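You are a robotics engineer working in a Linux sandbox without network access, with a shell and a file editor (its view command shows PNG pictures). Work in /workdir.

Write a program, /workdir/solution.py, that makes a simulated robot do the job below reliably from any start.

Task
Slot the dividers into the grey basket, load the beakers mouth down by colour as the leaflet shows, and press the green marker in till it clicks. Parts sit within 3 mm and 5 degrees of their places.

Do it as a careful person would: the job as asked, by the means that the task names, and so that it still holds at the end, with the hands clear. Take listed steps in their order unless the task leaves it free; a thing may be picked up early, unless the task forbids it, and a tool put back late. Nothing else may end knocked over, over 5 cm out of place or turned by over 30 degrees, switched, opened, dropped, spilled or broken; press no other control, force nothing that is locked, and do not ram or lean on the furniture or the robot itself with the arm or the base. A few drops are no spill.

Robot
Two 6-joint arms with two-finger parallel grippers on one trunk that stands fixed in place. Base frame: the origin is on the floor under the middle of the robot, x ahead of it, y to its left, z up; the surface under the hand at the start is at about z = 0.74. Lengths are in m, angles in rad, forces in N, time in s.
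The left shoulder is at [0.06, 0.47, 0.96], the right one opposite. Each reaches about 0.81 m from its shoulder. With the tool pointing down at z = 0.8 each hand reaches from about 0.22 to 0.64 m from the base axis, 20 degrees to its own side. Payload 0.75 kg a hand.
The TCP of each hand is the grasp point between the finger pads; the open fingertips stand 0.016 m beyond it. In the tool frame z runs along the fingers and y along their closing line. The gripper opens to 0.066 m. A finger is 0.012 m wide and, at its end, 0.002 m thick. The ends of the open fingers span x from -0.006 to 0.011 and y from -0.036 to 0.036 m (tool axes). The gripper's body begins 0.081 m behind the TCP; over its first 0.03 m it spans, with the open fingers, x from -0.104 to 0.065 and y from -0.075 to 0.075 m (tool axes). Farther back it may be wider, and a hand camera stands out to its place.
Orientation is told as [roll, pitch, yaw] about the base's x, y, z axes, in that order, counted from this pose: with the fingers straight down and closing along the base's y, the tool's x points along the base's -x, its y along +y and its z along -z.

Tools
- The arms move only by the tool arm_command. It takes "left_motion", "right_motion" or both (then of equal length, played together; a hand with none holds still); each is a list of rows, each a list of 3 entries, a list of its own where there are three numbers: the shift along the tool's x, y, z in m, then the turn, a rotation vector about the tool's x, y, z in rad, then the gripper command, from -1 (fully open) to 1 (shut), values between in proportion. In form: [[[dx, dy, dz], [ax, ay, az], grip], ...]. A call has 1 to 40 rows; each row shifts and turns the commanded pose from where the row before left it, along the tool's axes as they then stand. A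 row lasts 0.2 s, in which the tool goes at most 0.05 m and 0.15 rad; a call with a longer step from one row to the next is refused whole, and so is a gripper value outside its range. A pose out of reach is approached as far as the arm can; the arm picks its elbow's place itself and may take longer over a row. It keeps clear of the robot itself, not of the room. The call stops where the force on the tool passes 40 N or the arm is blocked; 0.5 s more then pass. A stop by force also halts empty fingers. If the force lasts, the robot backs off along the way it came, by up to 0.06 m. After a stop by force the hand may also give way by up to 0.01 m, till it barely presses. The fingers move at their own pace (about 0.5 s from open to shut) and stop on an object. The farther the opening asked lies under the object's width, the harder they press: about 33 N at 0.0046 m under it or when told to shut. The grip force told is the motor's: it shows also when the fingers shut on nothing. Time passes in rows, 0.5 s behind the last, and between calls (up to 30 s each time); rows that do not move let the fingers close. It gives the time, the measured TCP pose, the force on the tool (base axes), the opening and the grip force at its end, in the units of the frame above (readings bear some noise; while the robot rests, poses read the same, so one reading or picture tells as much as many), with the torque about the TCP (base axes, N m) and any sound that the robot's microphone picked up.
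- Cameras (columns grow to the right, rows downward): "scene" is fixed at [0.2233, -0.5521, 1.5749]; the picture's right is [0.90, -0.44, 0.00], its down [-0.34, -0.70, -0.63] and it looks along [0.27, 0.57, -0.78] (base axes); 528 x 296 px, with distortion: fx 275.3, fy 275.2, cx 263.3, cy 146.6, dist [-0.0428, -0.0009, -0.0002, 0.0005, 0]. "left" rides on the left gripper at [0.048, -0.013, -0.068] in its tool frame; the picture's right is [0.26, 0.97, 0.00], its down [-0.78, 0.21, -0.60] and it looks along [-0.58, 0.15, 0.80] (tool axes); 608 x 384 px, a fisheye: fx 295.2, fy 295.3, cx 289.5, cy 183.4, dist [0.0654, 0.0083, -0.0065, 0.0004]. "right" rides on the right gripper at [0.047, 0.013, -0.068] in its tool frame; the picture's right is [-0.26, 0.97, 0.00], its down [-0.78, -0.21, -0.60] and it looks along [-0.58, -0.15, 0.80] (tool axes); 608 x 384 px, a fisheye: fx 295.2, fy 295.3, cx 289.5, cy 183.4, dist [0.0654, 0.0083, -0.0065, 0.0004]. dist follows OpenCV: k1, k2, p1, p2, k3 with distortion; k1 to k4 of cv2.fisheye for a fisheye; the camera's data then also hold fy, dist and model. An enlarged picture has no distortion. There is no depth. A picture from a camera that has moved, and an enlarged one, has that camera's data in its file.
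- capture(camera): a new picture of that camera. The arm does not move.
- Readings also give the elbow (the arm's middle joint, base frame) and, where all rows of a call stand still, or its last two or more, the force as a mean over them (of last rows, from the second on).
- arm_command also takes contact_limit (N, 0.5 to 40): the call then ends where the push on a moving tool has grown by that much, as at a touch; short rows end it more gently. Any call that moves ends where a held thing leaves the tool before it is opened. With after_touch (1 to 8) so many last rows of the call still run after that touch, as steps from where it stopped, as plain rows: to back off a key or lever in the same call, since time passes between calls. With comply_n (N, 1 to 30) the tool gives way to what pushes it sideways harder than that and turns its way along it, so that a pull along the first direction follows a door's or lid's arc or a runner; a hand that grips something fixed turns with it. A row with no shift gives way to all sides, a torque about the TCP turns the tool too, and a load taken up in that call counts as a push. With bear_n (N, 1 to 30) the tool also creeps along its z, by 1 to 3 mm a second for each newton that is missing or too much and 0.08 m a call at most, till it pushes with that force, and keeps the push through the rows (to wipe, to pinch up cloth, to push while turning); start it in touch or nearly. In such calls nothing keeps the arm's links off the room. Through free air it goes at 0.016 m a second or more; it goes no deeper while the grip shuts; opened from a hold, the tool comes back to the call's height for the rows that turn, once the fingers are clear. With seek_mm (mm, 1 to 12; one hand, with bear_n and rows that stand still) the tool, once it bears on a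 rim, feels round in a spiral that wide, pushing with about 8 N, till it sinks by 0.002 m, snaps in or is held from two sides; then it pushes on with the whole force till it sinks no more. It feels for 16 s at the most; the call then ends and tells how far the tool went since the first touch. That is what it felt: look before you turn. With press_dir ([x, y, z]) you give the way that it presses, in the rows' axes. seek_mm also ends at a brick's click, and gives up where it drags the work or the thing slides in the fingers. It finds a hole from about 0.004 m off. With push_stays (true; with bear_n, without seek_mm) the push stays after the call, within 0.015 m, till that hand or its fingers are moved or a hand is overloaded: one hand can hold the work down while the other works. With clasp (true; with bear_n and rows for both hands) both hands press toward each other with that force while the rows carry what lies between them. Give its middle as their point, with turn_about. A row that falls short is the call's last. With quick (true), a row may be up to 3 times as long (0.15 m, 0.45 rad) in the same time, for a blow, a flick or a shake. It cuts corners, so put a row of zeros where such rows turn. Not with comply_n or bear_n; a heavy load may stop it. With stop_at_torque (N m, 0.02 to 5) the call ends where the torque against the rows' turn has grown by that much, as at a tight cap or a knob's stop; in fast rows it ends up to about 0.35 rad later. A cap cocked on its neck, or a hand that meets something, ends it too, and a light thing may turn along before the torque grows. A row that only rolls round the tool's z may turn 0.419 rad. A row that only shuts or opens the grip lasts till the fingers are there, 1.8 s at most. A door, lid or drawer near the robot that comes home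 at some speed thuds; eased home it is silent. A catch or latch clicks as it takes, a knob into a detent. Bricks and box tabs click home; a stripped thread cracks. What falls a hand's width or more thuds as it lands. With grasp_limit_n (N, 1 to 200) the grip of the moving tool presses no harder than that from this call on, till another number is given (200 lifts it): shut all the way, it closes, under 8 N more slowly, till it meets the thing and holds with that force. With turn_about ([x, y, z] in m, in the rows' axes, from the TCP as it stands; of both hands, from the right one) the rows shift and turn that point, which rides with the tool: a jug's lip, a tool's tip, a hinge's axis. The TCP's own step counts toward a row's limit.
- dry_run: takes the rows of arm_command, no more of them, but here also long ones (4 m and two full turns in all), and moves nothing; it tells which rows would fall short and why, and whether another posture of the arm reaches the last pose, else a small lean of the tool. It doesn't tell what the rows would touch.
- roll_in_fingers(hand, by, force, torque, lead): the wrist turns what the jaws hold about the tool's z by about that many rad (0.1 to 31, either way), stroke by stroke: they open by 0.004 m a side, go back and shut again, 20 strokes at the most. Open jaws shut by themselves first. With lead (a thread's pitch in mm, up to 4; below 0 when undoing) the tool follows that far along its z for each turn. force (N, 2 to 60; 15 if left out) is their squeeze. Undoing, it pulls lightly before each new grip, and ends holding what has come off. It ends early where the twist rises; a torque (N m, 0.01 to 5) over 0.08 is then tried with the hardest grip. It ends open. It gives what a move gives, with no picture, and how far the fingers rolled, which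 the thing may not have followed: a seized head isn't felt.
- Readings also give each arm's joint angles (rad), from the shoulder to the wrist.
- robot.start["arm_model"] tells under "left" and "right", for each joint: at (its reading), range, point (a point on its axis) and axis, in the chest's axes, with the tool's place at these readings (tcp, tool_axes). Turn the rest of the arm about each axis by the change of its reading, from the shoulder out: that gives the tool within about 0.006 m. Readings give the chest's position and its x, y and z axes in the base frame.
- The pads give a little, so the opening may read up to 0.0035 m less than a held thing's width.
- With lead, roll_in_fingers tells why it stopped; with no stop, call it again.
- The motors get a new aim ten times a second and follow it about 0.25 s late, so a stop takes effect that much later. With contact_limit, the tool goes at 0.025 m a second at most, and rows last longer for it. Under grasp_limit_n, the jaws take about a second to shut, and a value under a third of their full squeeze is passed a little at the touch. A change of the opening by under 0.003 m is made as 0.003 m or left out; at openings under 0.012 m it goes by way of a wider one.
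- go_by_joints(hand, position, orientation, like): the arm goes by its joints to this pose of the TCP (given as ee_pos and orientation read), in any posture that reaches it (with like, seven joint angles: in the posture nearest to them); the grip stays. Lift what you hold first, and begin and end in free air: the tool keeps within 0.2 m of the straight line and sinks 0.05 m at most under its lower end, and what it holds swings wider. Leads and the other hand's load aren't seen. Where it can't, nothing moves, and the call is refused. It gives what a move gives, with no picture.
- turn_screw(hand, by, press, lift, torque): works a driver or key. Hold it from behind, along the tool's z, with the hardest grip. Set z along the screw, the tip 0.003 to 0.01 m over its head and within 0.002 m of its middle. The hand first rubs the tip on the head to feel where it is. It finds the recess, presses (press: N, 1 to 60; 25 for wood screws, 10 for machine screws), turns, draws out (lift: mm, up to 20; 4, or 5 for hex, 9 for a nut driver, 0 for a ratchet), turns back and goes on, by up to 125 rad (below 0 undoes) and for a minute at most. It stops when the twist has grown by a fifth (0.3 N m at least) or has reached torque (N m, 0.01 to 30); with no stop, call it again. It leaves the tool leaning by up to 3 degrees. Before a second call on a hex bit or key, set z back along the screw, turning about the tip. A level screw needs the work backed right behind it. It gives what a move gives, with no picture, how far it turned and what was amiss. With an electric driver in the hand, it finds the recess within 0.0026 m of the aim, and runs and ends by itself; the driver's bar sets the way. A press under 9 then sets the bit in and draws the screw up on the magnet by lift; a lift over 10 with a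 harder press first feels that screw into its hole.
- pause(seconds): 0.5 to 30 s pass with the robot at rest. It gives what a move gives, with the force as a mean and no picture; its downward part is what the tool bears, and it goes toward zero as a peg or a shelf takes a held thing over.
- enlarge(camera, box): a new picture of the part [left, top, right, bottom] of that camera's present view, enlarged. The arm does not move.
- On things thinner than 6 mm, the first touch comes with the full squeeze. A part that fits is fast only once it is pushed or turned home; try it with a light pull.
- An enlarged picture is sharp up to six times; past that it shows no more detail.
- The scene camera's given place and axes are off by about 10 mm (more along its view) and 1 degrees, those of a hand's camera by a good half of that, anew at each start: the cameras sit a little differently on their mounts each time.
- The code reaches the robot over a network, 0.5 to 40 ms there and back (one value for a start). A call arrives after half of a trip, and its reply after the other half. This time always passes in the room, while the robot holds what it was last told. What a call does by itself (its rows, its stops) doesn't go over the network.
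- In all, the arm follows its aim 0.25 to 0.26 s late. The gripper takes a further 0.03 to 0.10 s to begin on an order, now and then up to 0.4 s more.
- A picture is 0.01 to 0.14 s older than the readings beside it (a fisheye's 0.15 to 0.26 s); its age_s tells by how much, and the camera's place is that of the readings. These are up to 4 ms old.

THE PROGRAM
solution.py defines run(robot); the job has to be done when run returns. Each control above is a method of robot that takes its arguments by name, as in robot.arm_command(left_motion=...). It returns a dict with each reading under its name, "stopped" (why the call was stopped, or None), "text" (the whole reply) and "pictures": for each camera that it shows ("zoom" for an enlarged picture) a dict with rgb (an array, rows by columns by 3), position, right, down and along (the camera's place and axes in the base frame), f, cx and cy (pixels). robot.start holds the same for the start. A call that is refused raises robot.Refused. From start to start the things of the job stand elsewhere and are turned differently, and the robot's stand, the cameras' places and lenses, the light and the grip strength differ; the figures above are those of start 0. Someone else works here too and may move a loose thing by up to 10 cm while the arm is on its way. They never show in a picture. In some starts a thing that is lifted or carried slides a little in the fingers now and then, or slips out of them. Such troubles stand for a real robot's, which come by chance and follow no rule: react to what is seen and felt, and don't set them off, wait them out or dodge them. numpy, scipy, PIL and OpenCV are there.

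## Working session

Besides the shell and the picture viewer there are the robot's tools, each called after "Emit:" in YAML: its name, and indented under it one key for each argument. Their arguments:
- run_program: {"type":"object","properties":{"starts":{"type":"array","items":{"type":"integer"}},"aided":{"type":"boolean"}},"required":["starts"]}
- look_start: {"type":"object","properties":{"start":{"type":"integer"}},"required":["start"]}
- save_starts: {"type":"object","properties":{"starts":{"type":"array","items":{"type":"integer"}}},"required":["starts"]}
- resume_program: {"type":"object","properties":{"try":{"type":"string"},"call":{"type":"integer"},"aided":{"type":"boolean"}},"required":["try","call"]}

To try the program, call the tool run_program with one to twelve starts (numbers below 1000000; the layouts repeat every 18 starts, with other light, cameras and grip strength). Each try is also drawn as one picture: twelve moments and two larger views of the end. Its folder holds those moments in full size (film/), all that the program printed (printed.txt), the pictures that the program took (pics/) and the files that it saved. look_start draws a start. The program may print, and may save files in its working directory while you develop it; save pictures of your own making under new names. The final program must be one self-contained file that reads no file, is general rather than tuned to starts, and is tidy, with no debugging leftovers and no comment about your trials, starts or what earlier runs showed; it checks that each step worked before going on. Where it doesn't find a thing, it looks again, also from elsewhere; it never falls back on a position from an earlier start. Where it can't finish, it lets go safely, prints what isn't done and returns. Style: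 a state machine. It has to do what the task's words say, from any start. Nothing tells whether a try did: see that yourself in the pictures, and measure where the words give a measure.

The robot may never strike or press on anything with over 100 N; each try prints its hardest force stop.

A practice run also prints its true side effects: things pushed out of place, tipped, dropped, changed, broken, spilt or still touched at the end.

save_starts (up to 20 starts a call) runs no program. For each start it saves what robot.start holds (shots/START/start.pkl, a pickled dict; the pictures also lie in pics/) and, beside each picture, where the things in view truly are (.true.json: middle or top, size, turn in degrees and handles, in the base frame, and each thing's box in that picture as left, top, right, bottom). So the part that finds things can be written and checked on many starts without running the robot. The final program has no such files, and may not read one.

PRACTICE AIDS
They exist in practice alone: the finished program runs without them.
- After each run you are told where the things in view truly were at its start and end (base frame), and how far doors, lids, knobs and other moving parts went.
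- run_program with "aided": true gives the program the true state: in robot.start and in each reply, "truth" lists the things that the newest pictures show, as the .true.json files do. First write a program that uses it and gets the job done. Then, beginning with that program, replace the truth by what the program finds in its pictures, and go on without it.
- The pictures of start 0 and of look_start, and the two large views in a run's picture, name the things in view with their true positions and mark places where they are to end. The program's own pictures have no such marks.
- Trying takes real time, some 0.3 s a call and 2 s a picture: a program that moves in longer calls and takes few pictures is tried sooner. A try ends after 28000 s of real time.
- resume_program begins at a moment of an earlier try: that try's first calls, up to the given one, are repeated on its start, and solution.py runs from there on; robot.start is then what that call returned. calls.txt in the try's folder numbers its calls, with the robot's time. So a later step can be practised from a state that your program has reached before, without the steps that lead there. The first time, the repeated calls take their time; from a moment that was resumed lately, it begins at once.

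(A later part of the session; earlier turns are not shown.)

```bash
cd /workdir; ls; wc -l src/*; cat src/p7*
```

```text
build.sh
dev
pics
runs
shots
solution.py
src
start0
   158 src/p1_geometry.py
   374 src/p2_vision.py
   524 src/p3_parts.py
   418 src/p4_arm.py
   393 src/p5_plan.py
   451 src/p6_scene.py
   559 src/p7_job.py
  2877 total


# ----------------------------------------------------------------------------------------------
# The job
# ----------------------------------------------------------------------------------------------

HOVER = TALLEST + 0.035
ALONG_PADS = np.array([1, 0, 1, 0, 1, 0])
ACROSS_PADS = np.array([0, 1, 0, 1, 0, 1])
MOST_TROUBLES = 12
MOST_DRAGS = 6
MOST_NUDGES = 4
MOST_CARRIES = 8
MOST_PRESSES = 8

# The height of the cap's middle over the point about which the marker leans, and how many times that the cap's top is.
CAP_ARM = 0.013
CAP_LEVER = 1.6


class State(enum.Enum):
    CALIBRATE = 'calibrate'
    SCAN = 'scan'
    CHOOSE = 'choose'
    PICK = 'pick'
    DRAG = 'drag'
    NUDGE = 'nudge'
    SLOT = 'slot'
    SET = 'set_down'
    INSERT = 'insert'
    PRESS = 'press'
    CHECK = 'check'
    INSPECT = 'inspect'
    RECOVER = 'recover'
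    PUT_BACK = 'put_back'
    FINISH = 'finish'
    DONE = 'done'


CARRY = {Basket: State.DRAG, Divider: State.SLOT, Beaker: State.SET, Marker: State.INSERT}


def is_down(heights):
    """Whether a divider whose ends are seen at these heights stands on the basket's floor."""
    return heights.mean() < 0.003 and heights.max() < 0.005


class Job:
    """The state machine: each state is a method that gives the next state, and any trouble leads to RECOVER."""

    def __init__(self, robot):
        self.robot, self.scene = robot, Scene(robot)
        self.planner = Planner(self.scene)
        self.move, self.inspected, self.counts = None, False, collections.Counter()
        self.last_seen = SCAN_SPOTS[0]

    def run(self):
        state = State.CALIBRATE
        while state is not State.DONE:
            say(state.name)
            try:
                state = getattr(self, state.value)()
            except (Trouble, self.robot.Refused, np.linalg.LinAlgError) as trouble:
                say('TROUBLE', trouble)
                print(f'{state.name.lower()}: {trouble}')
                self.counts['troubles in a row'] += 1
                if state is State.PICK or state in CARRY.values():
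                    self.move.arm.mishaps.append((self.move.start if state is State.PICK else self.move.end) @ self.move.grasp)
                if state is State.FINISH:
                    state = State.DONE
                else:
                    state = State.RECOVER if self.counts['troubles in a row'] < MOST_TROUBLES else State.FINISH
        for seat in self.empty_seats():
            print(f'not done: a {seat.name} is not in its place')
        if self.scene.basket_home is not None and self.scene.basket_strayed():
            print('not done: the basket is not back where it stood')

    def seated(self, part):
        return not self.scene.is_held(part) and any(seat.holds(part, self.scene.basket) for seat in SEATS)

    def empty_seats(self):
        things = [part for part in self.scene.things if not self.scene.is_held(part)]
        return [seat for seat in SEATS if not any(seat.holds(part, self.scene.basket) for part in things)]

    # -- Finding and choosing -------------------------------------------------------------------

    def calibrate(self):
        self.counts['calibrations'] += 1
        if self.counts['calibrations'] > 4:
            return State.FINISH
        self.scene.calibrate()
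        self.scene.find_front()
        return State.SCAN

    def scan(self):
        self.counts['scans'] += 1
        self.scene.scan(self.last_seen, (0.0, 0.8, -0.8, 1.4)[(self.counts['scans'] - 1) % 4])
        return State.CHOOSE

    def choose(self):
        scene, empty = self.scene, self.empty_seats()
        holder = next((arm for arm in scene.arms if arm.holds), None)
        if not empty and scene.basket_strayed() and self.counts['nudges'] < MOST_NUDGES:
            self.move = self.planner.basket_return()
            if self.move:
                return State.NUDGE
        before_marker = len(empty) == 1 and not holder
        if (not empty or before_marker) and not self.inspected:
            return State.INSPECT
        if not empty:
            return State.FINISH
        name = empty[0].name
        seats = [seat for seat in empty if seat.name == name]
        parts = [part for part in scene.named(name) if not self.seated(part)]
        if len(parts) < len(seats) and self.counts['scans'] < 4 and not holder:
            return State.SCAN
        self.counts['scans'] = 0
        if holder:
            self.move = self.planner.move_on(holder, empty)
            if self.move:
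                return CARRY[type(self.move.part)]
        elif any(isinstance(part, Marker) and scene.in_basket(part) for part in parts):
            self.move = self.planner.press_move(parts[0])
            if self.move:
                return State.PRESS if self.counts['presses'] < MOST_PRESSES else State.FINISH
            parts = []
        self.move = self.next_move(empty, seats, [] if holder else parts)
        if not self.move or self.counts[self.move.part.name] > MOST_CARRIES * max(1, len(scene.named(self.move.part.name))):
            return State.PUT_BACK if holder else State.FINISH
        say('move', self.move.arm.side, self.move.part.name, 'from', self.move.start[:3, 3] * 1e3, 'to', self.move.end[:3, 3] * 1e3, 'final' if self.move.final else 'cell' if self.move.seat else '', 'tilt %.2f' % np.arcsin(self.move.grasp[0, 2]))
        return State.PICK

    def next_move(self, empty, seats, parts):
        """Stands a fallen beaker up, or brings the basket into reach, or else takes one of some parts towards its seats."""
        planner, standing = self.planner, [part for part in parts if not part.toppled]
        fallen = [part for part in self.scene.things if part.toppled and parts]
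        move = next(filter(None, itertools.chain(map(planner.righting_move, fallen), map(planner.freeing_move, fallen))), None)
        if not move and self.counts['drags'] < MOST_DRAGS:
            stage = [seat for seat in empty if ('divider' in seat.name) == ('divider' in seats[0].name)]
            move = planner.basket_move(stage, 1.0 if self.counts['drags'] < 3 else 2.0)
        return move or (planner.next_move(standing, seats) if standing else None)

    # -- Taking ---------------------------------------------------------------------------------

    def confirm(self, arm, part):
        """Looks at a part from above it, and tells whether it is about where it was."""
        scene = self.scene
        view = scene.look(arm)
        if isinstance(part, Round):
            scene.review(view)
            shade = 0.15 * scene.in_basket(part)
            there = part in scene.things
            there = there and (scene.sight(scene.look(arm, part.corners(0.012)), part, 0.009, shade) or part.toppled)
            if not there:
                self.mislay(part, arm)
        elif scene.on_stand(part):
            there = not scene.stand_has_moved(view)
            if not there:
                scene.forget_stand()
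        else:
            there = scene.sight_basket(view)
            if not there:
                scene.find_basket(arm)
        return there

    def mislay(self, part, arm):
        """Forgets a part that is not where it was thought to be."""
        scene = self.scene
        inside = scene.in_basket(part)
        if part in scene.things:
            scene.things.remove(part)
        if inside:
            scene.review(scene.find_basket(arm))

    def pick(self):
        scene, move = self.scene, self.move
        arm, part, planned = move.arm, move.part, move.part.T
        self.last_seen = part.place
        self.counts[part.name] += 1
        scene.park(scene.other(arm))
        arm.set_gap(move.opening)
        goal = move.start @ move.grasp
        scene.travel(arm, goal, 0.06 if part.toppled else HOVER - apply(goal, PINCH)[2])
        if not self.confirm(arm, part):
            arm.mishaps.append(goal)
            return State.CHOOSE
        pinch = apply(goal, PINCH)
        way = apply(part.T @ inverse(planned), pinch) - pinch
        if np.linalg.norm(way) > 0.008:
            return State.CHOOSE
        start = shift(way) @ about(pinch, turn(yaw_of(part.T @ inverse(planned)))) @ move.start
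        goal = start @ move.grasp
        arm.hoist(goal, 0.03)
        arm.settle(arm.above(goal, 0.03), level=0.002, height=0.006, tries=3)
        arm.hoist(goal, 0, 0.01)
        if not arm.settle(goal) and np.linalg.norm(arm.miss(goal)[:3]) > 0.005:
            raise Trouble(f'the {arm.side} hand cannot get round the {part.name}')
        arm.set_gap(0, part.squeeze)
        say('  gap', arm.gap * 1e3, arm.miss(goal) * 1e3)
        if not max(move.width - 0.005, 0.0012) < arm.gap < move.width + 0.004:
            scene.things = [other for other in scene.things if other is not part]
            raise Trouble(f'the {arm.side} hand has missed the {part.name}')
        if part is not scene.basket:
            miss = pose_vector(inverse(arm.tool) @ goal)
            arm.bear(part, arm.tool @ small_pose(miss * ALONG_PADS) @ inverse(move.grasp))
            part.origin, self.inspected = start, False
            arm.hoist(goal, 0.025, 0.007, free=False)
        return CARRY[type(part)]

    # -- Carrying and putting -------------------------------------------------------------------

    def drag(self):
        """Slides the basket, which the hand holds by a wall, to where its seats are in better reach."""
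        scene, move = self.scene, self.move
        arm, grasp = move.arm, inverse(scene.basket.T) @ move.arm.tool
        self.counts['drags'] += 1
        try:
            arm.line(move.end @ grasp, 0.004, free=False)
            arm.relax()
        finally:
            scene.shift_base(scene.basket, levelled(arm.tool @ inverse(grasp)))
        arm.set_gap(move.opening)
        scene.find_basket(arm)
        return State.CHOOSE

    def nudge(self):
        """Pushes the loaded basket back towards where it stood, in one brisk stroke so that it does not judder."""
        scene, move = self.scene, self.move
        arm, back = move.arm, shift(RUN_UP * unit((move.start - move.end)[:3, 3]))
        ready = back @ move.start @ move.grasp
        self.counts['nudges'] += 1
        scene.park(scene.other(arm))
        scene.rise(arm)
        arm.set_gap(OPEN_GAP)
        scene.travel(arm, ready, HOVER - apply(ready, PINCH)[2])
        if not self.confirm(arm, scene.basket) or np.linalg.norm(scene.basket.place - move.start[:3, 3]) > 0.005:
            return State.CHOOSE
        arm.hoist(ready, 0, 0.01)
        arm.settle(ready, level=0.002, tries=3)
        self.inspected = False
        arm.line(move.end @ move.grasp, free=False)
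        scene.shift_base(scene.basket, levelled(arm.tool @ inverse(move.grasp)))
        arm.line(back @ arm.tool, 0.005, free=False)
        scene.find_basket(arm)
        return State.CHOOSE

    def goal(self):
        """The tool's pose that has the held part at its destination."""
        move = self.move
        move.end = self.planner.berth(move.arm, self.scene.basket.T @ move.seat.T if move.seat else move.end, move.end)
        if move.end is None:
            raise Trouble(f'the {move.part.name} cannot be put down as it is held')
        return move.end @ inverse(move.arm.hold)

    def feet(self):
        return apply(self.move.arm.hold, self.move.part.feet)

    def look_down(self):
        """A picture from the carrying hand. The basket is placed anew by it, or else by one from the watching hand."""
        scene, arm = self.scene, self.move.arm
        view, trust = scene.look(arm), 0.0 if isinstance(self.move.part, Beaker) else 1.0
        if self.move.seat and not scene.sight_basket(view, trust) and not scene.sight_basket(scene.look(scene.other(arm)), 0):
            raise Trouble('the basket is not where it was')
        return view

    def post_watcher(self):
        """Has the other hand watch a seat from the side; after trouble, from elsewhere."""
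        scene, move = self.scene, self.move
        watcher, aside = scene.other(move.arm), (0, 1, -1)[self.counts['troubles in a row'] % 3]
        if isinstance(move.part, Divider):
            scene.aim_across(watcher, move.end @ shift(0.045 * UP) @ turn(0.3 * aside), 0.6)
        elif move.seat:
            scene.aim(watcher, (move.end[:3, 3] + scene.basket.place) / 2 + 0.04 * UP, 0.34, 0.7 * aside, 0.2)

    def bring(self):
        """Carries the part to above its destination."""
        scene, move = self.scene, self.move
        goal = move.end @ move.grasp
        scene.park(scene.other(move.arm))
        scene.travel(move.arm, goal, TALLEST + 0.02 - move.end[2, 3] - move.part.feet[:, 2].min())
        self.post_watcher()
        return self.look_down()

    def measure_load(self, view):
        """Measures how the part sits in the fingers, by a view from their own hand or else from the watching one."""
        scene, arm = self.scene, self.move.arm
        if not scene.sight_load(view, arm, ALONG_PADS + ACROSS_PADS) and self.move.seat:
            self.watch()

    def come_to(self, height, level):
        """Brings the part's feet to some height straight above their place."""
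        arm, goal = self.move.arm, self.goal()
        arm.line(arm.above(goal, arm.tool[2, 3] - goal[2, 3]))
        arm.hoist(goal, height, 0.01)
        arm.settle(arm.above(goal, height), self.feet(), level)

    def let_go(self):
        arm, part = self.move.arm, self.move.part
        if not isinstance(part, Beaker):
            arm.relax()
        arm.set_gap(part.opening)
        part.T, part.unfinished = self.move.end, not self.move.final
        part.settings += 1
        self.counts['troubles in a row'] = 0
        return State.CHECK

    def side_view(self):
        """A picture of the part and the basket from the hand that does not carry."""
        scene = self.scene
        view = scene.look(scene.other(self.move.arm), np.vstack([self.move.part.corners(0.01), scene.basket.corners()]))
        if not scene.sight_basket(view, 0):
            raise Trouble('the basket is not where it was')
        return view

    def watch(self):
        """Measures from the side how the part has slid or tipped in the fingers; gives its feet's heights over their places."""
        scene, arm, view = self.scene, self.move.arm, self.side_view()
        if not scene.sight_load(view, arm, ALONG_PADS):
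            closer = scene.look(view.arm, arm.load.corners(0.015))
            closer.pose = view.pose
            if not scene.sight_load(closer, arm, ALONG_PADS):
                raise Trouble(f'the {arm.load.name} is not to be made out in the hand')
        feet = apply(inverse(self.move.end) @ arm.load.T, arm.load.feet)
        say('  feet', feet.ravel() * 1e3)
        return feet[:, 2]

    def tip_back(self):
        """Tips the divider in the fingers till it is held as planned, by bearing its lower end on the basket's rim."""
        move, arm, divider = self.move, self.move.arm, self.move.part
        planned = move.end @ move.grasp
        low, high = sorted(apply(planned, self.feet()), key=lambda foot: foot[2])
        drop, pinch = (high - low)[2] / 2, apply(inverse(arm.hold), PINCH)
        if drop < 0.005:
            return
        way = 0.025 * unit((low - high) * [1, 1, 0]) + (RIM - FLOOR) * UP
        goal = arm.above(shift(way + apply(move.end, pinch) - apply(planned, PINCH)) @ planned, 0)
        arm.hoist(arm.tool, max(0.0, goal[2, 3] + drop + 0.012 - arm.tool[2, 3]), 0.007, free=False)
        arm.line(arm.above(goal, arm.tool[2, 3] - goal[2, 3]))
        arm.hoist(goal, drop + 0.006, 0.01)
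        arm.lower(goal, step=0.004)
        arm.bear(divider, shift(apply(arm.tool, PINCH) - apply(move.end, pinch)) @ move.end)
        arm.hoist(goal, 0.018, 0.007, free=False)
        say('  tipped back', drop * 1e3)
        self.watch()

    def slot(self):
        """Slots the divider into its grooves, with the other hand's camera watching from the side."""
        arm, entry = self.move.arm, RIM - FLOOR + 0.005
        self.bring()
        self.watch()
        for _ in range(4):
            self.tip_back()
            self.come_to(entry + 0.002, 0.0015)
            self.look_down()
            self.watch()
            goal, middle = self.goal(), self.feet().mean(0)
            arm.settle(arm.above(goal, entry), self.feet(), 0.0005)
            arm.lower(arm.above(goal, entry - 0.018), middle, 0.005)
            say('  in', arm.miss(goal, middle) * 1e3)
            if self.watch().max() < entry - 0.013:
                arm.lower(goal, middle)
                arm.push(goal, 4.0, middle)
                say('  down', arm.miss(goal, middle) * 1e3)
                if is_down(self.watch()):
                    return self.let_go()
            arm.hoist(goal, entry + 0.012, 0.007, free=False)
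            self.watch()
        raise Trouble('the divider does not go into its grooves')

    def set_down(self):
        """Stands the beaker in its cell, or on the table for the other hand."""
        scene, move, arm = self.scene, self.move, self.move.arm
        view = self.bring()
        self.measure_load(view)
        scene.review(view)
        if scene.occupant(move.end, move.part):
            raise Trouble('something stands where the beaker is to go')
        self.come_to(0.06, 0.002)
        self.measure_load(self.look_down())
        self.come_to(0.012, 0.0015)
        goal, foot = arm.above(self.goal(), 0.0015), self.feet()[0]
        arm.line(goal, 0.004)
        arm.settle(goal, [foot], 0.0005, 0.0012)
        say('  down', arm.miss(goal, foot) * 1e3)
        if arm.miss(goal, foot)[2] < -0.008:
            raise Trouble('the beaker does not get down to the floor')
        return self.let_go()

    def insert(self):
        """Sets the marker's pin in the socket and lets go."""
        scene, arm, marker = self.scene, self.move.arm, self.move.part
        self.bring()
        scene.sounds.clear()
        self.measure_load(scene.look(arm, marker.corners(0.012)))
        for _ in range(3):
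            self.come_to(PIN_LENGTH + 0.006, 0.0015)
            self.look_down()
            self.measure_load(scene.look(arm, marker.corners(0.012)))
            goal, pin = self.goal(), self.feet()[0]
            arm.settle(arm.above(goal, PIN_LENGTH + 0.003), [pin], 0.0005)
            arm.lower(arm.above(goal, MARKER_STROKE - 0.002), pin, 0.003, 0.005, 0.7)
            self.measure_load(scene.look(arm, marker.corners(0.012)))
            say('  in', arm.miss(goal, pin) * 1e3, (apply(inverse(self.move.end) @ marker.T, marker.feet[0]) - marker.feet[0]) * 1e3)
            if (marker.place - self.move.end[:3, 3])[2] < MARKER_STROKE + 0.0013:
                self.let_go()
                marker.T, marker.unfinished = shift(MARKER_STROKE * UP) @ marker.T, True
                arm.hoist(arm.tool, 0.03, 0.006, free=False)
                self.move = self.planner.press_move(marker)
                return State.PRESS if self.move else State.CHOOSE
            arm.hoist(goal, PIN_LENGTH + 0.012, 0.005, free=False)
        raise Trouble('the marker does not go into its socket')

    def sight_cap(self):
        """Lifts the hand off the marker, and measures how that sits in its socket."""
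        scene, arm, marker = self.scene, self.move.arm, self.move.part
        arm.hoist(arm.tool, self.move.end[2, 3] + 0.046 - apply(arm.tool, FINGERTIP)[2], 0.006, free=False)
        arm.set_gap(marker.opening)
        cap = scene.sight_in_socket(self.look_down(), marker)
        return scene.sight_in_socket(self.side_view(), marker) if cap is None else cap

    def bear_on_cap(self, offset, upright, most):
        """Sets the shut fingertips on the cap, draws it upright and presses ever harder while it stays so, till it clicks."""
        scene, arm, axes = self.scene, self.move.arm, self.scene.basket.T[:3, :3]
        stance = scene.basket.T @ self.move.seat.T @ self.move.grasp
        goal = aim = shift(axes @ [*upright, offset[2]]) @ stance
        touch, force = shift(axes @ [*(CAP_LEVER * (offset[:2] - upright)), 0]) @ goal, 3
        scene.sounds.clear()
        arm.set_gap(0)
        arm.line(arm.above(touch, arm.tool[2, 3] - touch[2, 3]))
        arm.hoist(touch, 0.004, 0.005)
        arm.settle(arm.above(touch, 0.004), [FINGERTIP], 0.0005, 0.001)
        arm.line(touch, 0.002, free=False)
        say('  touch', arm.miss(touch, FINGERTIP) * 1e3, (touch - goal)[:2, 3] * 1e3)
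        arm.push(touch, force, FINGERTIP)
        say('  push', force, arm.miss(touch, FINGERTIP) * 1e3, arm.reply[arm.side + '_ft_force'])
        for _ in range(16):
            arm.push(shift(-(arm.miss(goal, FINGERTIP)[2] + 0.001) * UP) @ aim, force, FINGERTIP)
            say('  push', force, arm.miss(goal, FINGERTIP) * 1e3, arm.reply[arm.side + '_ft_force'])
            drift = arm.miss(goal, FINGERTIP)[:2]
            aim = shift(*(0.6 * drift), 0) @ aim
            force += 3 * (np.linalg.norm(drift) < 0.0012)
            if 'snap' in scene.sounds or force > most or np.linalg.norm(drift) > 0.005:
                break
        arm.relax()

    def press(self):
        """Presses the marker in till it clicks, and looks that it stays down."""
        scene, arm, marker, upright = self.scene, self.move.arm, self.move.part, None
        scene.park(scene.other(arm))
        scene.travel(arm, self.move.end @ self.move.grasp, 0.03)
        self.post_watcher()
        while True:
            cap = self.sight_cap()
            if 'snap' in scene.sounds and (cap is None or cap[2, 3] < 0.75 * MARKER_STROKE):
                marker.T, marker.unfinished, marker.fixed = scene.basket.T @ shift(SOCKET), False, True
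                scene.basket.marked = True
                return self.straighten(cap)
            self.counts['presses'] += 1
            if cap is None or self.counts['presses'] > MOST_PRESSES:
                scene.things.remove(marker)
                raise Trouble('the marker has not clicked')
            upright = 0.6 * cap[:2, 3] if upright is None else 0.5 * upright
            self.bear_on_cap(cap[:3, 3], upright, min(22 + 3 * self.counts['presses'], 34))

    def straighten(self, cap):
        """Draws the clicked marker upright for as long as its slant and its shift show it to lean."""
        for _ in range(4):
            lean = np.zeros(2) if cap is None else (cap[:2, 2] + cap[:2, 3] / CAP_ARM) / 2
            if np.linalg.norm(lean) < 0.04:
                break
            self.bear_on_cap(cap[:3, 3], cap[:2, 3] - CAP_ARM * lean, 9)
            cap = self.sight_cap()
        say('placed', 'green marker', [0])
        return State.CHOOSE

    # -- Checking -------------------------------------------------------------------------------

    def check(self):
        """Draws the hand back and looks where the part has come to rest."""
        scene, arm, part = self.scene, self.move.arm, self.move.part
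        self.last_seen = part.place
        arm.hoist(arm.tool, HOVER - apply(arm.tool, PINCH)[2], 0.01)
        if isinstance(part, Divider):
            view, seat = self.side_view(), scene.basket.T @ self.move.seat.T
            T, fit = part.locate_held(view, scene.parts, 0.0006)
            feet = apply(inverse(seat) @ T, part.feet)
            say('  seated %.2f %d' % (fit.match, fit.count), feet.ravel() * 1e3)
            note('part', part.name, T, T, view.pose)
            if not part.good(fit):
                scene.things.remove(part)
            elif np.abs(feet[:, 1]).max() > 0.005 or not is_down(feet[:, 2]):
                part.T, part.unfinished = T, True
        else:
            scene.examine(part, arm)
        say('placed', part.name, self.move.seat and np.array(self.move.seat.error(part, scene.basket)) * 1e3, self.seated(part))
        return State.CHOOSE

    def inspect(self):
        """Measures all beakers in the basket once more, each from above."""
        scene = self.scene
        unseen = {part: inverse(scene.basket.T) @ part.T for part in scene.things
                  if isinstance(part, Beaker) and scene.in_basket(part)}
        while unseen:
            chosen = max(unseen, key=lambda part: part.place[1])
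            view = scene.examine(chosen, min(scene.arms, key=lambda arm: np.linalg.norm(chosen.place - arm.chain.shoulder)))
            for part in list(unseen):
                clear = view.overlooks(part.place, 0.88) and part.coloured(view, scene.parts)[0] > 0.9
                if part is chosen or part not in scene.things or (clear and scene.sight(view, part)):
                    before = scene.basket.T @ unseen.pop(part)
                    if np.linalg.norm(before[:3, 3] - part.place) < 0.002:
                        part.T = between(before, part.T, 0.5)
        self.inspected = True
        return State.CHOOSE

    def recover(self):
        """Gets the hands clear, and looks again at what a hand had to do with."""
        scene = self.scene
        for arm in scene.arms:
            arm.wait()
            if arm.load and not arm.holds:
                self.last_seen = arm.load.place
                scene.things.remove(arm.load)
                arm.load = None
            if not arm.load and arm.grip == 1:
                arm.set_gap(min(arm.gap + 0.016, OPEN_GAP))
            try:
                scene.rise(arm)
            except Trouble:
                arm.shrug()
        if scene.front is None:
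            return State.CALIBRATE
        scene.review(scene.find_basket(next(arm for arm in scene.arms if not arm.load)))
        return State.CHOOSE

    def put_back(self):
        """Sets what a hand holds down where it was taken."""
        scene = self.scene
        for arm in [arm for arm in scene.arms if arm.holds]:
            part, goal = arm.load, arm.load.origin @ inverse(arm.hold)
            scene.park(scene.other(arm))
            scene.travel(arm, goal, 0.03)
            arm.settle(arm.above(goal, 0.03), apply(arm.hold, part.feet))
            arm.lower(arm.above(goal, 0))
            arm.relax()
            arm.set_gap(part.opening)
            part.T = part.origin
            scene.rise(arm)
        return State.CHOOSE

    def finish(self):
        """Empties the hands and takes them away."""
        self.put_back()
        for arm in self.scene.arms:
            self.scene.park(arm)
        return State.DONE


def run(robot):
    Job(robot).run()
```

```bash
cd /workdir; cat src/p5*; ls runs | tail -15; cat runs/038_start201/printed.txt; tail -30 runs/038_start201/calls.txt | cut -c1-200
```

```text
# ----------------------------------------------------------------------------------------------
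# Planning
# ----------------------------------------------------------------------------------------------

# A finger's cross-sections in the tool's frame: z, its span along x and how far it stands out from the pad.
FINGER_SECTIONS = ((0.016, -0.004, 0.008, 0.0025), (0.002, -0.007, 0.011, 0.008), (-0.012, -0.011, 0.015, 0.014),
                   (-0.025, -0.016, 0.023, 0.019), (-0.037, -0.020, 0.027, 0.024), (-0.06, -0.026, 0.022, 0.03))
HAND_BODY = np.array([(x, y, z) for x, z in ((0.055, -0.063), (0.065, -0.077)) for y in np.linspace(-0.04, 0.04, 5)]
                     + [(x, y, -0.081) for x in (-0.033, 0, 0.033) for y in np.linspace(-0.075, 0.075, 7)]
                     + [(x, y, -0.097) for x in (-0.104, -0.07) for y in (-0.028, 0, 0.028)])
WRIST = np.vstack([0.048 * heading(np.arange(8) * np.pi / 4) + z * UP for z in (-0.125, -0.16, -0.195)])
TALLEST = TABLE + FLOOR + BEAKER_PROFILE[-1][1]
BODY_FRONT = 0.165
RELAY_COST = 3.0
SLANT_GRASPS = ((0.072, np.arange(20) * 0.1), (0.05, np.arange(7, 22) * 0.1), (0.03, np.arange(12, 32, 2) * 0.1))
BASKET_LEEWAY = (0.042, 0.42)
RUN_UP = 0.015

# Where the basket may be dragged: how far from where it stood, which way, and by what angle it is turned.
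BASKET_SHIFTS = np.array([(length, way, angle) for length in (0, 0.022, BASKET_LEEWAY[0], 0.07, 0.1, 0.14)
                          for way in np.arange(16 if length else 1) * np.pi / 8
                          for angle in np.arange(-4, 5) * BASKET_LEEWAY[1] / 4])


class Seat:
    """The place of one part, in the basket's frame."""

    def __init__(self, name, T):
        self.name, self.T = name, T

    def error(self, part, basket):
        """How far the part's middle is from its place here, and by what angle it is turned from that."""
        T = inverse(basket.T @ self.T) @ part.T
        spin = 0 if isinstance(part, Round) else wrap(yaw_of(T), np.pi)
        return np.linalg.norm(apply(T, part.middle) - part.middle), np.hypot(lean_of(T), spin)

    def holds(self, part, basket):
        """Whether a part sits here. The margin for errors of measuring shrinks as it is set anew, and once the marker is in."""
        margin = 0.0001 if basket.marked else max(0.0011 - 0.0002 * part.settings, 0.0001)
        tolerance = 0.003 - margin, 0.06
        return part.name == self.name and not part.unfinished and all(np.less(self.error(part, basket), tolerance))


SEATS = ([Seat('black divider', flat_pose(0, k * CELL_PITCH[1], 0, FLOOR)) for k in (0.5, -0.5)]
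         + [Seat('white divider', flat_pose(k * CELL_PITCH[0], 0, np.pi / 2, FLOOR)) for k in (0.5, -0.5)]
         + [Seat(colour + ' beaker', flat_pose(*(CELL_PITCH * [column, row]), 0, FLOOR))
            for colour, row in (('blue', 1), ('yellow', 0), ('red', -1)) for column in (-1, 0, 1)]
         + [Seat('green marker', shift(SOCKET))])


class Move:
    """One carry: the tool's pose in the part's frame, and the part's poses where it is taken and where it goes.

    It ends in a seat or on the table, and is final if the part is to stay there.
    """

    def __init__(self, arm, part, grasp, start, end, seat=None, final=False):
        self.arm, self.part, self.grasp, self.start, self.end = arm, part, grasp, start, end
        self.seat, self.final, self.opening, self.width = seat, final, part.opening, part.width
        if isinstance(part, Round):
            self.width = 2 * part.radius(apply(grasp, PINCH)[2])


def hand_points(gap):
    fingers = [(x, side * (gap / 2 + y), z) for z, back, front, thick in FINGER_SECTIONS
               for x in np.linspace(back, front, 3) for y in (thick / 6, thick / 2, thick) for side in (-1, 1)]
    return np.vstack([fingers, HAND_BODY, WRIST])


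def hand_room(poses, gap, obstacles):
    """How far the hand stays from the table, the robot's body and the obstacles at each of some poses."""
    points = apply_each(poses, hand_points(gap))
    room = np.minimum(points[..., 2] - TABLE, points[..., 0] - BODY_FRONT)
    for part in obstacles:
        corners = part.corners(0.025)
        near = np.all((points > corners.min(0)) & (points < corners.max(0)), -1)
        room[near] = np.minimum(room[near], part.clearance(points[near]))
    return room.min(1)


def shortfall(value, wanted):
    return np.maximum(1 - value / wanted, 0) ** 2


def stance_costs(arm, poses, gap, obstacles, spare=0.0):
    """How awkward it is to work at each of an array of tool poses: more so after mishaps there, infinitely if impossible."""
    slack = np.minimum(arm.chain.slack(poses) - spare, arm.chain.slack(shift(0, 0, 0.055) @ poses))
    roll, bend, spin = arm.chain.posture(poses)
    tilt = np.arccos(np.clip(-poses[..., 2, 2], -1, 1))
    possible, room = (slack >= 0) & (tilt < 1.02), np.zeros(slack.shape)
    room[possible] = hand_room(poses[possible], gap, obstacles)
    cost = ((tilt / 0.5) ** 2 + 0.1 * spin ** 2 + 0.5 * roll ** 2 + shortfall(bend, 0.8)
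            + 0.8 * shortfall(slack, 0.025) + 1.5 * shortfall(slack, 0.008) + 3 * shortfall(room, 0.012))
    for mishap in arm.mishaps:
        cost += np.linalg.norm((poses - mishap) / [1, 1, 1, 0.1], axis=(-2, -1)) < 0.3
    return np.where(room > 0.0025, cost, np.inf)


class Stances:
    """The best way for an arm to hold a part at a pose, for each of some grasps."""

    def __init__(self, arm, part, T, obstacles, grasps=None, spare=0.0):
        self.arm, self.part = arm, part
        self.grasps = np.array([tool_pose(part.pinch, 0, tilt) for tilt in part.tilts] if grasps is None else grasps)
        turned = np.array([T @ turn(angle) for angle in part.turns])
        costs = stance_costs(arm, turned @ self.grasps[:, None], part.opening, [p for p in obstacles if p is not part], spare)
        self.cost, self.poses = costs.min(1), turned[costs.argmin(1)]

    def cost_to(self, end):
        return np.min(self.cost + end.cost)

    def move_to(self, end, seat, final):
        k = np.argmin(self.cost + end.cost)
        return Move(self.arm, self.part, self.grasps[k], self.poses[k], end.poses[k], seat, final)


def needed_tilt(arm, points):
    """About how far the hand must be tilted to reach some points."""
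    distance = np.linalg.norm((points - arm.chain.shoulder)[..., :2], axis=-1)
    return np.arcsin(np.clip((distance - 0.582) / WRIST_TO_TCP, 0, 1))


@functools.cache
def seat_grasps(seat):
    """Tool poses in the basket's frame that hold a divider in its seat, or the marker beside the loaded beakers."""
    kind = Divider if 'divider' in seat.name else Marker
    poses = np.array([seat.T @ turn(angle) @ tool_pose(kind.pinch, 0, tilt) for tilt in kind.tilts for angle in kind.turns])
    basket = flat_pose(0.5, 0, 0)
    load = [Beaker('red', basket @ other.T) for other in SEATS if 'beaker' in other.name and kind is Marker]
    return poses[hand_room(basket @ poses, kind.opening, load + [Basket(basket)]) > 0.003]


def wall_grasps():
    """Tool poses in the basket's frame, and openings, that pinch the top of a wall or the boss."""
    x, y = BASKET_HALF - WALL / 2
    spots = ([(side * x, along, np.pi / 2, 0.024) for side in (-1, 1) for along in (-0.07, 0, 0.07)]
             + [(along, side * y, 0, 0.024) for side in (-1, 1) for along in (-0.075, 0.075)]
             + [(0, y, 0, 0.024), (0, SOCKET[1] - 0.002, np.pi / 2, 0.048)])
    return [(np.array([tool_pose(np.array([x, y, RIM - 0.008]), yaw + back, tilt)
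                       for back in (0, np.pi) for tilt in np.arange(-2, 7) * 0.1]), gap) for x, y, yaw, gap in spots]


class Planner:
    """Chooses which hand takes which part where, and where the basket should stand for that."""

    def __init__(self, scene):
        self.scene = scene

    def stances(self, arm, part, T, grasps=None):
        spare = 0.006 if isinstance(part, Marker) else 0.0
        return Stances(arm, part, T, self.scene.parts, grasps, spare)

    def takes(self, arm, part):
        """Ways to take a part where it is; a divider just out of reach is taken with a slight lean."""
        T = part.T
        stances = self.stances(arm, part, T)
        if isinstance(part, Divider) and stances.cost.min() > 3:
            side = np.sign(apply(inverse(T), arm.chain.shoulder)[1])
            for lean in np.arange(1, 10) * 0.03:
                leant = self.stances(arm, part, T @ about(part.pinch, pose(rot([-side * lean, 0, 0]))))
                better = leant.cost + 20 * lean < stances.cost
                stances.cost[better], stances.poses[better] = leant.cost[better] + 20 * lean, leant.poses[better]
        return stances

    def stops(self, beaker, count):
        """Places to stand a beaker for a while: empty cells and spots on the bare table. Pairs of pose and seat."""
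        scene = self.scene
        cells = [(scene.basket.T @ seat.T, seat) for seat in SEATS if 'beaker' in seat.name]
        trodden = np.array(scene.trodden)[:, 1]
        grid = np.array([(x, y, TABLE + 0.01) for x in np.arange(0.24, 0.5, 0.02)
                         for y in np.arange(trodden.min(), trodden.max() + 0.01, 0.02)])
        room = np.min([other.clearance(grid) for other in scene.parts if other is not beaker], 0)
        score = np.linalg.norm(grid[:, :2] - [0.33, 0], axis=1) + 0.3 * shortfall(room, 0.09)
        score[(room < 0.055) | (scene.inset(grid) < 0.05)] = np.inf
        spots = best_apart(np.array([flat_pose(x, y, 0) for x, y, _ in grid]), -score, count, 0.035)
        return [cell for cell in cells if not scene.occupant(cell[0], beaker)] + [(T, None) for T in spots]

    def next_move(self, parts, seats):
        """The first carry of the easiest way to bring parts to seats, with a stop on the way if need be."""
        scene, sample = self.scene, parts[0]
        takes = {(arm, part): self.takes(arm, part) for arm in scene.arms for part in parts}
        puts = {(arm, part, seat): self.stances(arm, part, scene.basket.T @ seat.T)
                for arm in scene.arms for part in parts for seat in seats}
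        stops = [({arm: Stances(arm, sample, T, scene.parts) for arm in scene.arms}, cell)
                 for T, cell in (self.stops(None, 6) if isinstance(sample, Beaker) else [])]

        def best_way(part, seat):
            ways = [(takes[arm, part].cost_to(puts[arm, part, seat]), takes[arm, part], puts[arm, part, seat], seat, True)
                    for arm in scene.arms]
            ways += [(RELAY_COST + takes[first, part].cost_to(stop[first]) + stop[second].cost_to(puts[second, part, seat]),
                      takes[first, part], stop[first], cell, False)
                     for stop, cell in stops for first, second in itertools.product(scene.arms, repeat=2) if cell is not seat]
            cost, take, *rest = min(ways, key=lambda way: way[0])
            return cost, take.move_to(*rest)

        def urgency(pair):
            part, seat = pair
            return part.settings > 0 and ways[pair][1].final, not ways[pair][1].final, self.depth(seat)

        ways = {(part, seat): best_way(part, seat) for part in parts for seat in seats}
        count = min(len(parts), len(seats))
        pairings = [list(zip(some, chosen)) for some in itertools.permutations(parts, count)
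                    for chosen in itertools.combinations(seats, count)]
        pairs = min(pairings, key=lambda pairs: sum(min(ways[pair][0], 100) for pair in pairs))
        possible = [pair for pair in pairs if np.isfinite(ways[pair][0])
                    and not (isinstance(sample, Beaker) and scene.occupant(ways[pair][1].end, pair[0]))]
        return ways[max(possible, key=urgency)][1] if possible else None

    def slant_stances(self, arm, beaker, T, without=()):
        """Ways to hold a beaker at a pose, at any angle to its axis, from which the open hand can rise past it."""
        grasps = [tool_pose(height * UP, 0, tilt) @ shift(0.004 * UP)
                  for height, tilts in SLANT_GRASPS for tilt in np.r_[tilts, -tilts]]
        passed = [Beaker(beaker.colour, shift(-depth * UP) @ T) for depth in (0, 0.015, 0.03, 0.045)]
        return Stances(arm, beaker, T, [part for part in self.scene.parts if part not in without] + passed, grasps)

    def righting_move(self, beaker):
        """The first carry of the easiest way to stand a fallen beaker up; it may have to be laid another way round first."""
        arms, spots = self.scene.arms, [T for T, cell in self.stops(beaker, 6) if not cell]
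        stands = [self.slant_stances(arm, beaker, T) for arm in arms for T in spots]

        def cheapest(takes, puts):
            ways = [(take.cost_to(put), take, put) for take in takes for put in puts if take.arm is put.arm]
            return min(ways, key=lambda way: way[0], default=(np.inf, None, None))

        takes = [self.slant_stances(arm, beaker, beaker.T) for arm in arms]
        ways = [cheapest(takes, stands)]
        for spot, angle in itertools.product(spots[:3], np.arange(12) * np.pi / 6) if ways[0][0] > 12 else ():
            laid = [self.slant_stances(arm, beaker, spot @ turn(angle) @ beaker.on_its_side) for arm in arms]
            cost, take, put = cheapest(takes, laid)
            ways.append((cost + RELAY_COST + cheapest(laid, stands)[0], take, put))
        cost, take, put = min(ways, key=lambda way: way[0])
        say('righting %.1f direct %.1f' % (cost, ways[0][0]))
        return take.move_to(put, None, False) if np.isfinite(cost) else None

    def take_cost(self, beaker, without=()):
        """How awkward it would be to take a fallen beaker if some parts were not there."""
        return min(self.slant_stances(arm, beaker, beaker.T, without).cost.min() for arm in self.scene.arms)

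    def freeing_move(self, beaker):
        """A move that makes room for a hand round a fallen beaker: a neighbour is carried off, or the basket dragged away."""
        scene = self.scene
        near = [part for part in scene.things
                if isinstance(part, Beaker) and not part.toppled and beaker.clearance(part.place) < 0.13]
        if np.isinf(self.take_cost(beaker, near)):
            return None if scene.in_basket(beaker) else self.parting_move(beaker, near)
        near.sort(key=lambda part: (self.take_cost(beaker, [part]) + 2 * scene.in_basket(part), beaker.clearance(part.place)))
        for part in near:
            spots = [T for T, cell in self.stops(part, 25) if not cell and beaker.clearance(T[:3, 3]) > 0.14]
            for T, arm in itertools.product(spots, scene.arms):
                take, put = self.stances(arm, part, part.T), self.stances(arm, part, T)
                if np.isfinite(take.cost_to(put)):
                    return take.move_to(put, None, False)
        return None

    def parting_move(self, beaker, neighbours):
        """A drag of the basket, within its leeway, after which only its neighbours could hem a fallen beaker in."""
        scene, start, rings = self.scene, self.scene.basket.T, apply(beaker.T, beaker.rings)
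        goals, efforts = self.basket_goals()
        costs, room = np.full(len(goals), np.inf), scene.basket.clearance(rings).min()
        for k in np.flatnonzero(efforts < 1):
            if scene.basket.clearance(apply(start @ inverse(goals[k]), rings)).min() > room + 0.01 and self.clear_way(goals[k]):
                scene.shift_base(scene.basket, goals[k])
                costs[k] = self.take_cost(beaker, neighbours) + 10 * efforts[k]
                scene.shift_base(scene.basket, start)
        return self.best_drag(goals, costs, np.inf)

    def press_move(self, marker):
        """The easiest stance that has the shut fingers' edge flat on the seated marker and little twist on the forearm."""
        seat, others = self.scene.basket.T @ SEATS[-1].T, [part for part in self.scene.parts if part is not marker]
        grasps = np.array([turn(yaw) @ shift(marker.height * UP) @ pose(rot([lean, 0, 0]) @ TOOL_DOWN)
                           @ shift(-FINGERTIP - [0, np.clip(0.04 * lean, -0.002, 0.002), 0])
                           for yaw in marker.turns for lean in np.arange(-12, 13) * 0.05])
        facing_away = 0.3 * grasps[:, 1, 0]
        costs = np.array([stance_costs(arm, seat @ grasps, 0, others, 0.006) + 6 * arm.chain.posture(seat @ grasps)[0] ** 2
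                          + facing_away for arm in self.scene.arms])
        side, k = np.unravel_index(costs.argmin(), costs.shape)
        say('press', side, 'cost %.1f lean %.2f' % (costs.min(), lean_of(grasps[k] @ pose(TOOL_DOWN))), np.array(self.scene.arms[side].chain.posture(seat @ grasps[k])), self.scene.arms[side].chain.slack(seat @ grasps[k]), hand_room((seat @ grasps[k])[None], 0, others))
        return Move(self.scene.arms[side], marker, grasps[k], seat, seat, SEATS[-1], True) if np.isfinite(costs.min()) else None

    def berth(self, arm, T, liked):
        """The pose T for the part in a hand, turned the way that suits the hand, or None if no way will do."""
        part, grasp = arm.load, inverse(arm.hold)
        obstacles = [other for other in self.scene.parts if other is not part]
        nearest = max((T @ turn(angle) for angle in part.turns), key=lambda turned: turned[:3, 0] @ liked[:3, 0])
        tool = nearest @ grasp
        if arm.chain.slack(tool) > -part.overreach and hand_room(tool[None], part.opening, obstacles)[0] > -0.002:
            return nearest
        stances = Stances(arm, part, T, obstacles, [grasp])
        return stances.poses[0] if np.isfinite(stances.cost[0]) else None

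    def move_on(self, arm, seats):
        """Where the part that a hand holds can go: to one of the seats, or else to a stop. A divider may be tipped for it."""
        scene, part = self.scene, arm.load
        tips = np.arange(-8, 9) * 0.06 if isinstance(part, Divider) else np.zeros(1)
        grasps = [inverse(arm.hold) @ about(PINCH, pose(rot([0, tip, 0]))) for tip in tips]
        places = [(scene.basket.T @ seat.T, seat, True) for seat in sorted(seats, key=self.depth, reverse=True)
                  if seat.name == part.name]
        if isinstance(part, Beaker):
            places = [place for place in places if not scene.occupant(place[0], part)]
            places += [(T, cell, False) for T, cell in self.stops(part, 25)]
        for T, *rest in places:
            stances = Stances(arm, part, T, scene.parts, grasps)
            k = np.argmin(stances.cost + 0.5 * (tips != 0) + np.abs(tips))
            if np.isfinite(stances.cost[k]):
                return Move(arm, part, stances.grasps[k], part.T, stances.poses[k], *rest)
        return None

    def depth(self, seat):
        """How far a seat lies from the nearer shoulder; the far ones are filled first."""
        return min(np.linalg.norm(apply(self.scene.basket.T, seat.T[:3, 3]) - arm.chain.shoulder) for arm in self.scene.arms)

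    def strains(self, baskets, seats):
        """How hard the seats are to reach with the basket at each of some poses; above 1 it is better moved."""
        left, worst = self.scene.left.chain, np.zeros(len(baskets))
        for seat in seats:
            if 'beaker' in seat.name:
                strain = np.min([needed_tilt(arm, (baskets @ seat.T)[:, :3, 3]) for arm in self.scene.arms], 0) / 0.55
            else:
                poses = baskets[:, None] @ seat_grasps(seat)
                slack = np.minimum(left.slack(poses) - 0.008, left.slack(shift(0, 0, 0.055) @ poses) - 0.002)
                tilt = np.arccos(np.clip(-poses[..., 2, 2], -1, 1))
                strain = np.where(slack > 0, tilt / 0.5 + 0.5 * shortfall(slack, 0.015), 3 - 5 * np.maximum(slack, -0.2)).min(1)
            worst = np.maximum(worst, strain)
        return worst

    def basket_move(self, seats, least):
        """A drag that brings the seats into easier reach, if their strain is above least and there is one."""
        now = self.strains(self.scene.basket.T[None], seats)[0]
        if now <= least:
            return None
        goals, efforts = self.basket_goals()
        return self.best_drag(goals, np.maximum(self.strains(goals, seats), 0.6) + efforts, now - 0.1)

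    def basket_goals(self):
        """The poses to which the basket might be dragged, and how unwelcome each drag is."""
        home = self.scene.basket_home
        goals = np.array([shift(length * heading(way)) @ home @ turn(angle) for length, way, angle in BASKET_SHIFTS])
        beyond, moves = BASKET_SHIFTS[:, 0] / BASKET_LEEWAY[0], inverse(self.scene.basket.T) @ goals
        lengths, angles = np.linalg.norm(moves[:, :2, 3], axis=1), np.abs(moves[:, 1, 0])
        efforts = 2 * lengths + 0.3 * angles + (beyond > 1.01) * (0.8 + 0.2 * beyond)
        return goals, np.where(lengths + 0.12 * angles < 0.008, np.inf, efforts)

    def best_drag(self, goals, costs, most):
        """The drag to the cheapest of some goals that can be had for less than the cost most, if there is one."""
        goals = goals[np.argsort(costs)[:np.sum(costs < most)]]
        return next(filter(None, map(self.drag_to, filter(self.clear_way, goals))), None)

    def basket_return(self):
        """A push with the open fingertips against a wall that brings the basket nearer to where it stood, if there is one."""
        scene, start, ways = self.scene, self.scene.basket.T, [(np.inf, None)]
        others = [part for part in scene.parts if part is not scene.basket]
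        outside = [part for part in others if not scene.in_basket(part)]
        for arm, yaw in itertools.product(scene.arms, np.arange(4) * np.pi / 2):
            length = heading(yaw) @ apply(inverse(start), scene.basket_home[:3, 3]) - 0.008
            goal, touch = start @ shift(length * heading(yaw)), (RIM - 0.014) * UP - heading(yaw) * [*(BASKET_HALF + 0.008), 0]
            if length > 0.005 and self.clear_way(goal):
                grasps = np.array([tool_pose(touch, yaw, tilt) for tilt in np.arange(3, 8) * 0.1])
                costs = (stance_costs(arm, start @ shift(-RUN_UP * heading(yaw)) @ grasps, OPEN_GAP, others, 0.005)
                         + stance_costs(arm, goal @ grasps, OPEN_GAP, outside, 0.005))
                ways.append((costs.min() - 100 * length, Move(arm, scene.basket, grasps[costs.argmin()], start, goal)))
        say('returns', np.array([way[0] for way in ways]))
        return min(ways, key=lambda way: way[0])[1]

    def clear_way(self, goal):
        """Whether the basket can slide to a pose without meeting anything, going farther back than it has been or overhanging."""
        scene, start = self.scene, self.scene.basket.T
        outline = Edges()
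        outline.rectangle([0, 0, 0.01], [BASKET_HALF[0], 0, 0], [0, BASKET_HALF[1], 0], 0.02, UP)
        outline = np.vstack([outline.point, box_corners([[*-BASKET_HALF, 0.01], [*BASKET_HALF, 0.01]]), box_corners(BOSS)])
        points = np.array([apply(between(start, goal, share), outline) for share in np.linspace(0, 1, 5)])
        inset, back = scene.inset(points).min(1), max(apply(T, outline)[:, 0].max() for T in (start, scene.basket_home))
        if points[..., 0].max() > back + 0.002 or inset.min() < min(0, inset[0] - 0.001):
            return False
        for part in scene.parts:
            if part is not scene.basket and not scene.in_basket(part):
                room = part.clearance(points).min(1) - (0.022 if isinstance(part, Marker) else 0)
                if room.min() < min(0.012, room[0] - 0.001):
                    return False
        return True

    def drag_to(self, goal):
        scene, best, lowest = self.scene, None, np.inf
        outside = [part for part in scene.parts if part is not scene.basket and not scene.in_basket(part)]
        inside = [part for part in scene.parts if scene.in_basket(part)]
        for arm, (grasps, gap) in itertools.product([arm for arm in scene.arms if not arm.holds], wall_grasps()):
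            costs = (stance_costs(arm, scene.basket.T @ grasps, gap, outside + inside, 0.005)
                     + stance_costs(arm, goal @ grasps, gap, outside, 0.005))
            spins = [arm.chain.posture(T @ grasps)[2] for T in (scene.basket.T, goal)]
            costs[np.abs(spins[0] - spins[1]) > 2] = np.inf
            if costs.min() < lowest:
                best, lowest = Move(arm, scene.basket, grasps[costs.argmin()], scene.basket.T, goal), costs.min()
                best.opening, best.width = gap, gap - 0.0175
        return best
037_start1021
037_start1022
037_start1023
038_start200
038_start201
038_start202
038_start203
038_start204
038_start205
038_start206
038_start207
038_start208
038_start209
038_start210
038_start211
set: the red beaker has left the right hand
set: the red beaker cannot be put down as it is held
Traceback (most recent call last):
  File "solution.py", line 2352, in run
    state = getattr(self, state.value)()
  File "solution.py", line 2661, in set_down
    self.come_to(0.06, 0.002)
    ~~~~~~~~~~~~^^^^^^^^^^^^^
  File "solution.py", line 2579, in come_to
    arm, goal = self.move.arm, self.goal()
                               ~~~~~~~~~^^
  File "solution.py", line 2539, in goal
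    raise Trouble(f'the {move.part.name} cannot be put down as it is held')
<run_path>.Trouble: the red beaker cannot be put down as it is held

During handling of the above exception, another exception occurred:

Traceback (most recent call last):
  File "solution.py", line 2833, in run
    Job(robot).run()
    ~~~~~~~~~~~~~~^^
  File "solution.py", line 2357, in run
    self.move.arm.mishaps.append((self.move.start if state is State.PICK else self.move.end) @ self.move.grasp)
                                 ~~~~~~~~~~~~~~~~~~~~~~~~~~~~~~~~~~~~~~~~~~~~~~~~~~~~~~~~~~~~^~~~~~~~~~~~~~~~~
ValueError: matmul: Input operand 0 does not have enough dimensions (has 0, gufunc core with signature (n?,k),(k,m?)->(n?,m?) requires 1)
933 1291.9 s pause
934 1291.9 s capture
935 1295.1 s arm_command
936 1296.2 s pause
937 1296.2 s capture
938 1302.0 s arm_command
939 1302.7 s arm_command
940 1308.3 s arm_command
941 1310.6 s arm_command
942 1311.6 s pause
943 1311.6 s capture
944 1313.0 s pause
945 1313.0 s enlarge
946 1314.5 s arm_command
947 1315.5 s arm_command
948 1316.4 s arm_command
949 1317.8 s arm_command
950 1318.7 s arm_command
951 1319.6 s arm_command
952 1320.5 s arm_command
953 1321.5 s arm_command
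954 1322.4 s arm_command
955 1323.3 s arm_command
956 1324.8 s arm_command
957 1326.3 s arm_command
958 1329.3 s arm_command
959 1335.8 s arm_command
960 1337.4 s arm_command
961 1338.4 s pause
962 1338.5 s capture
```

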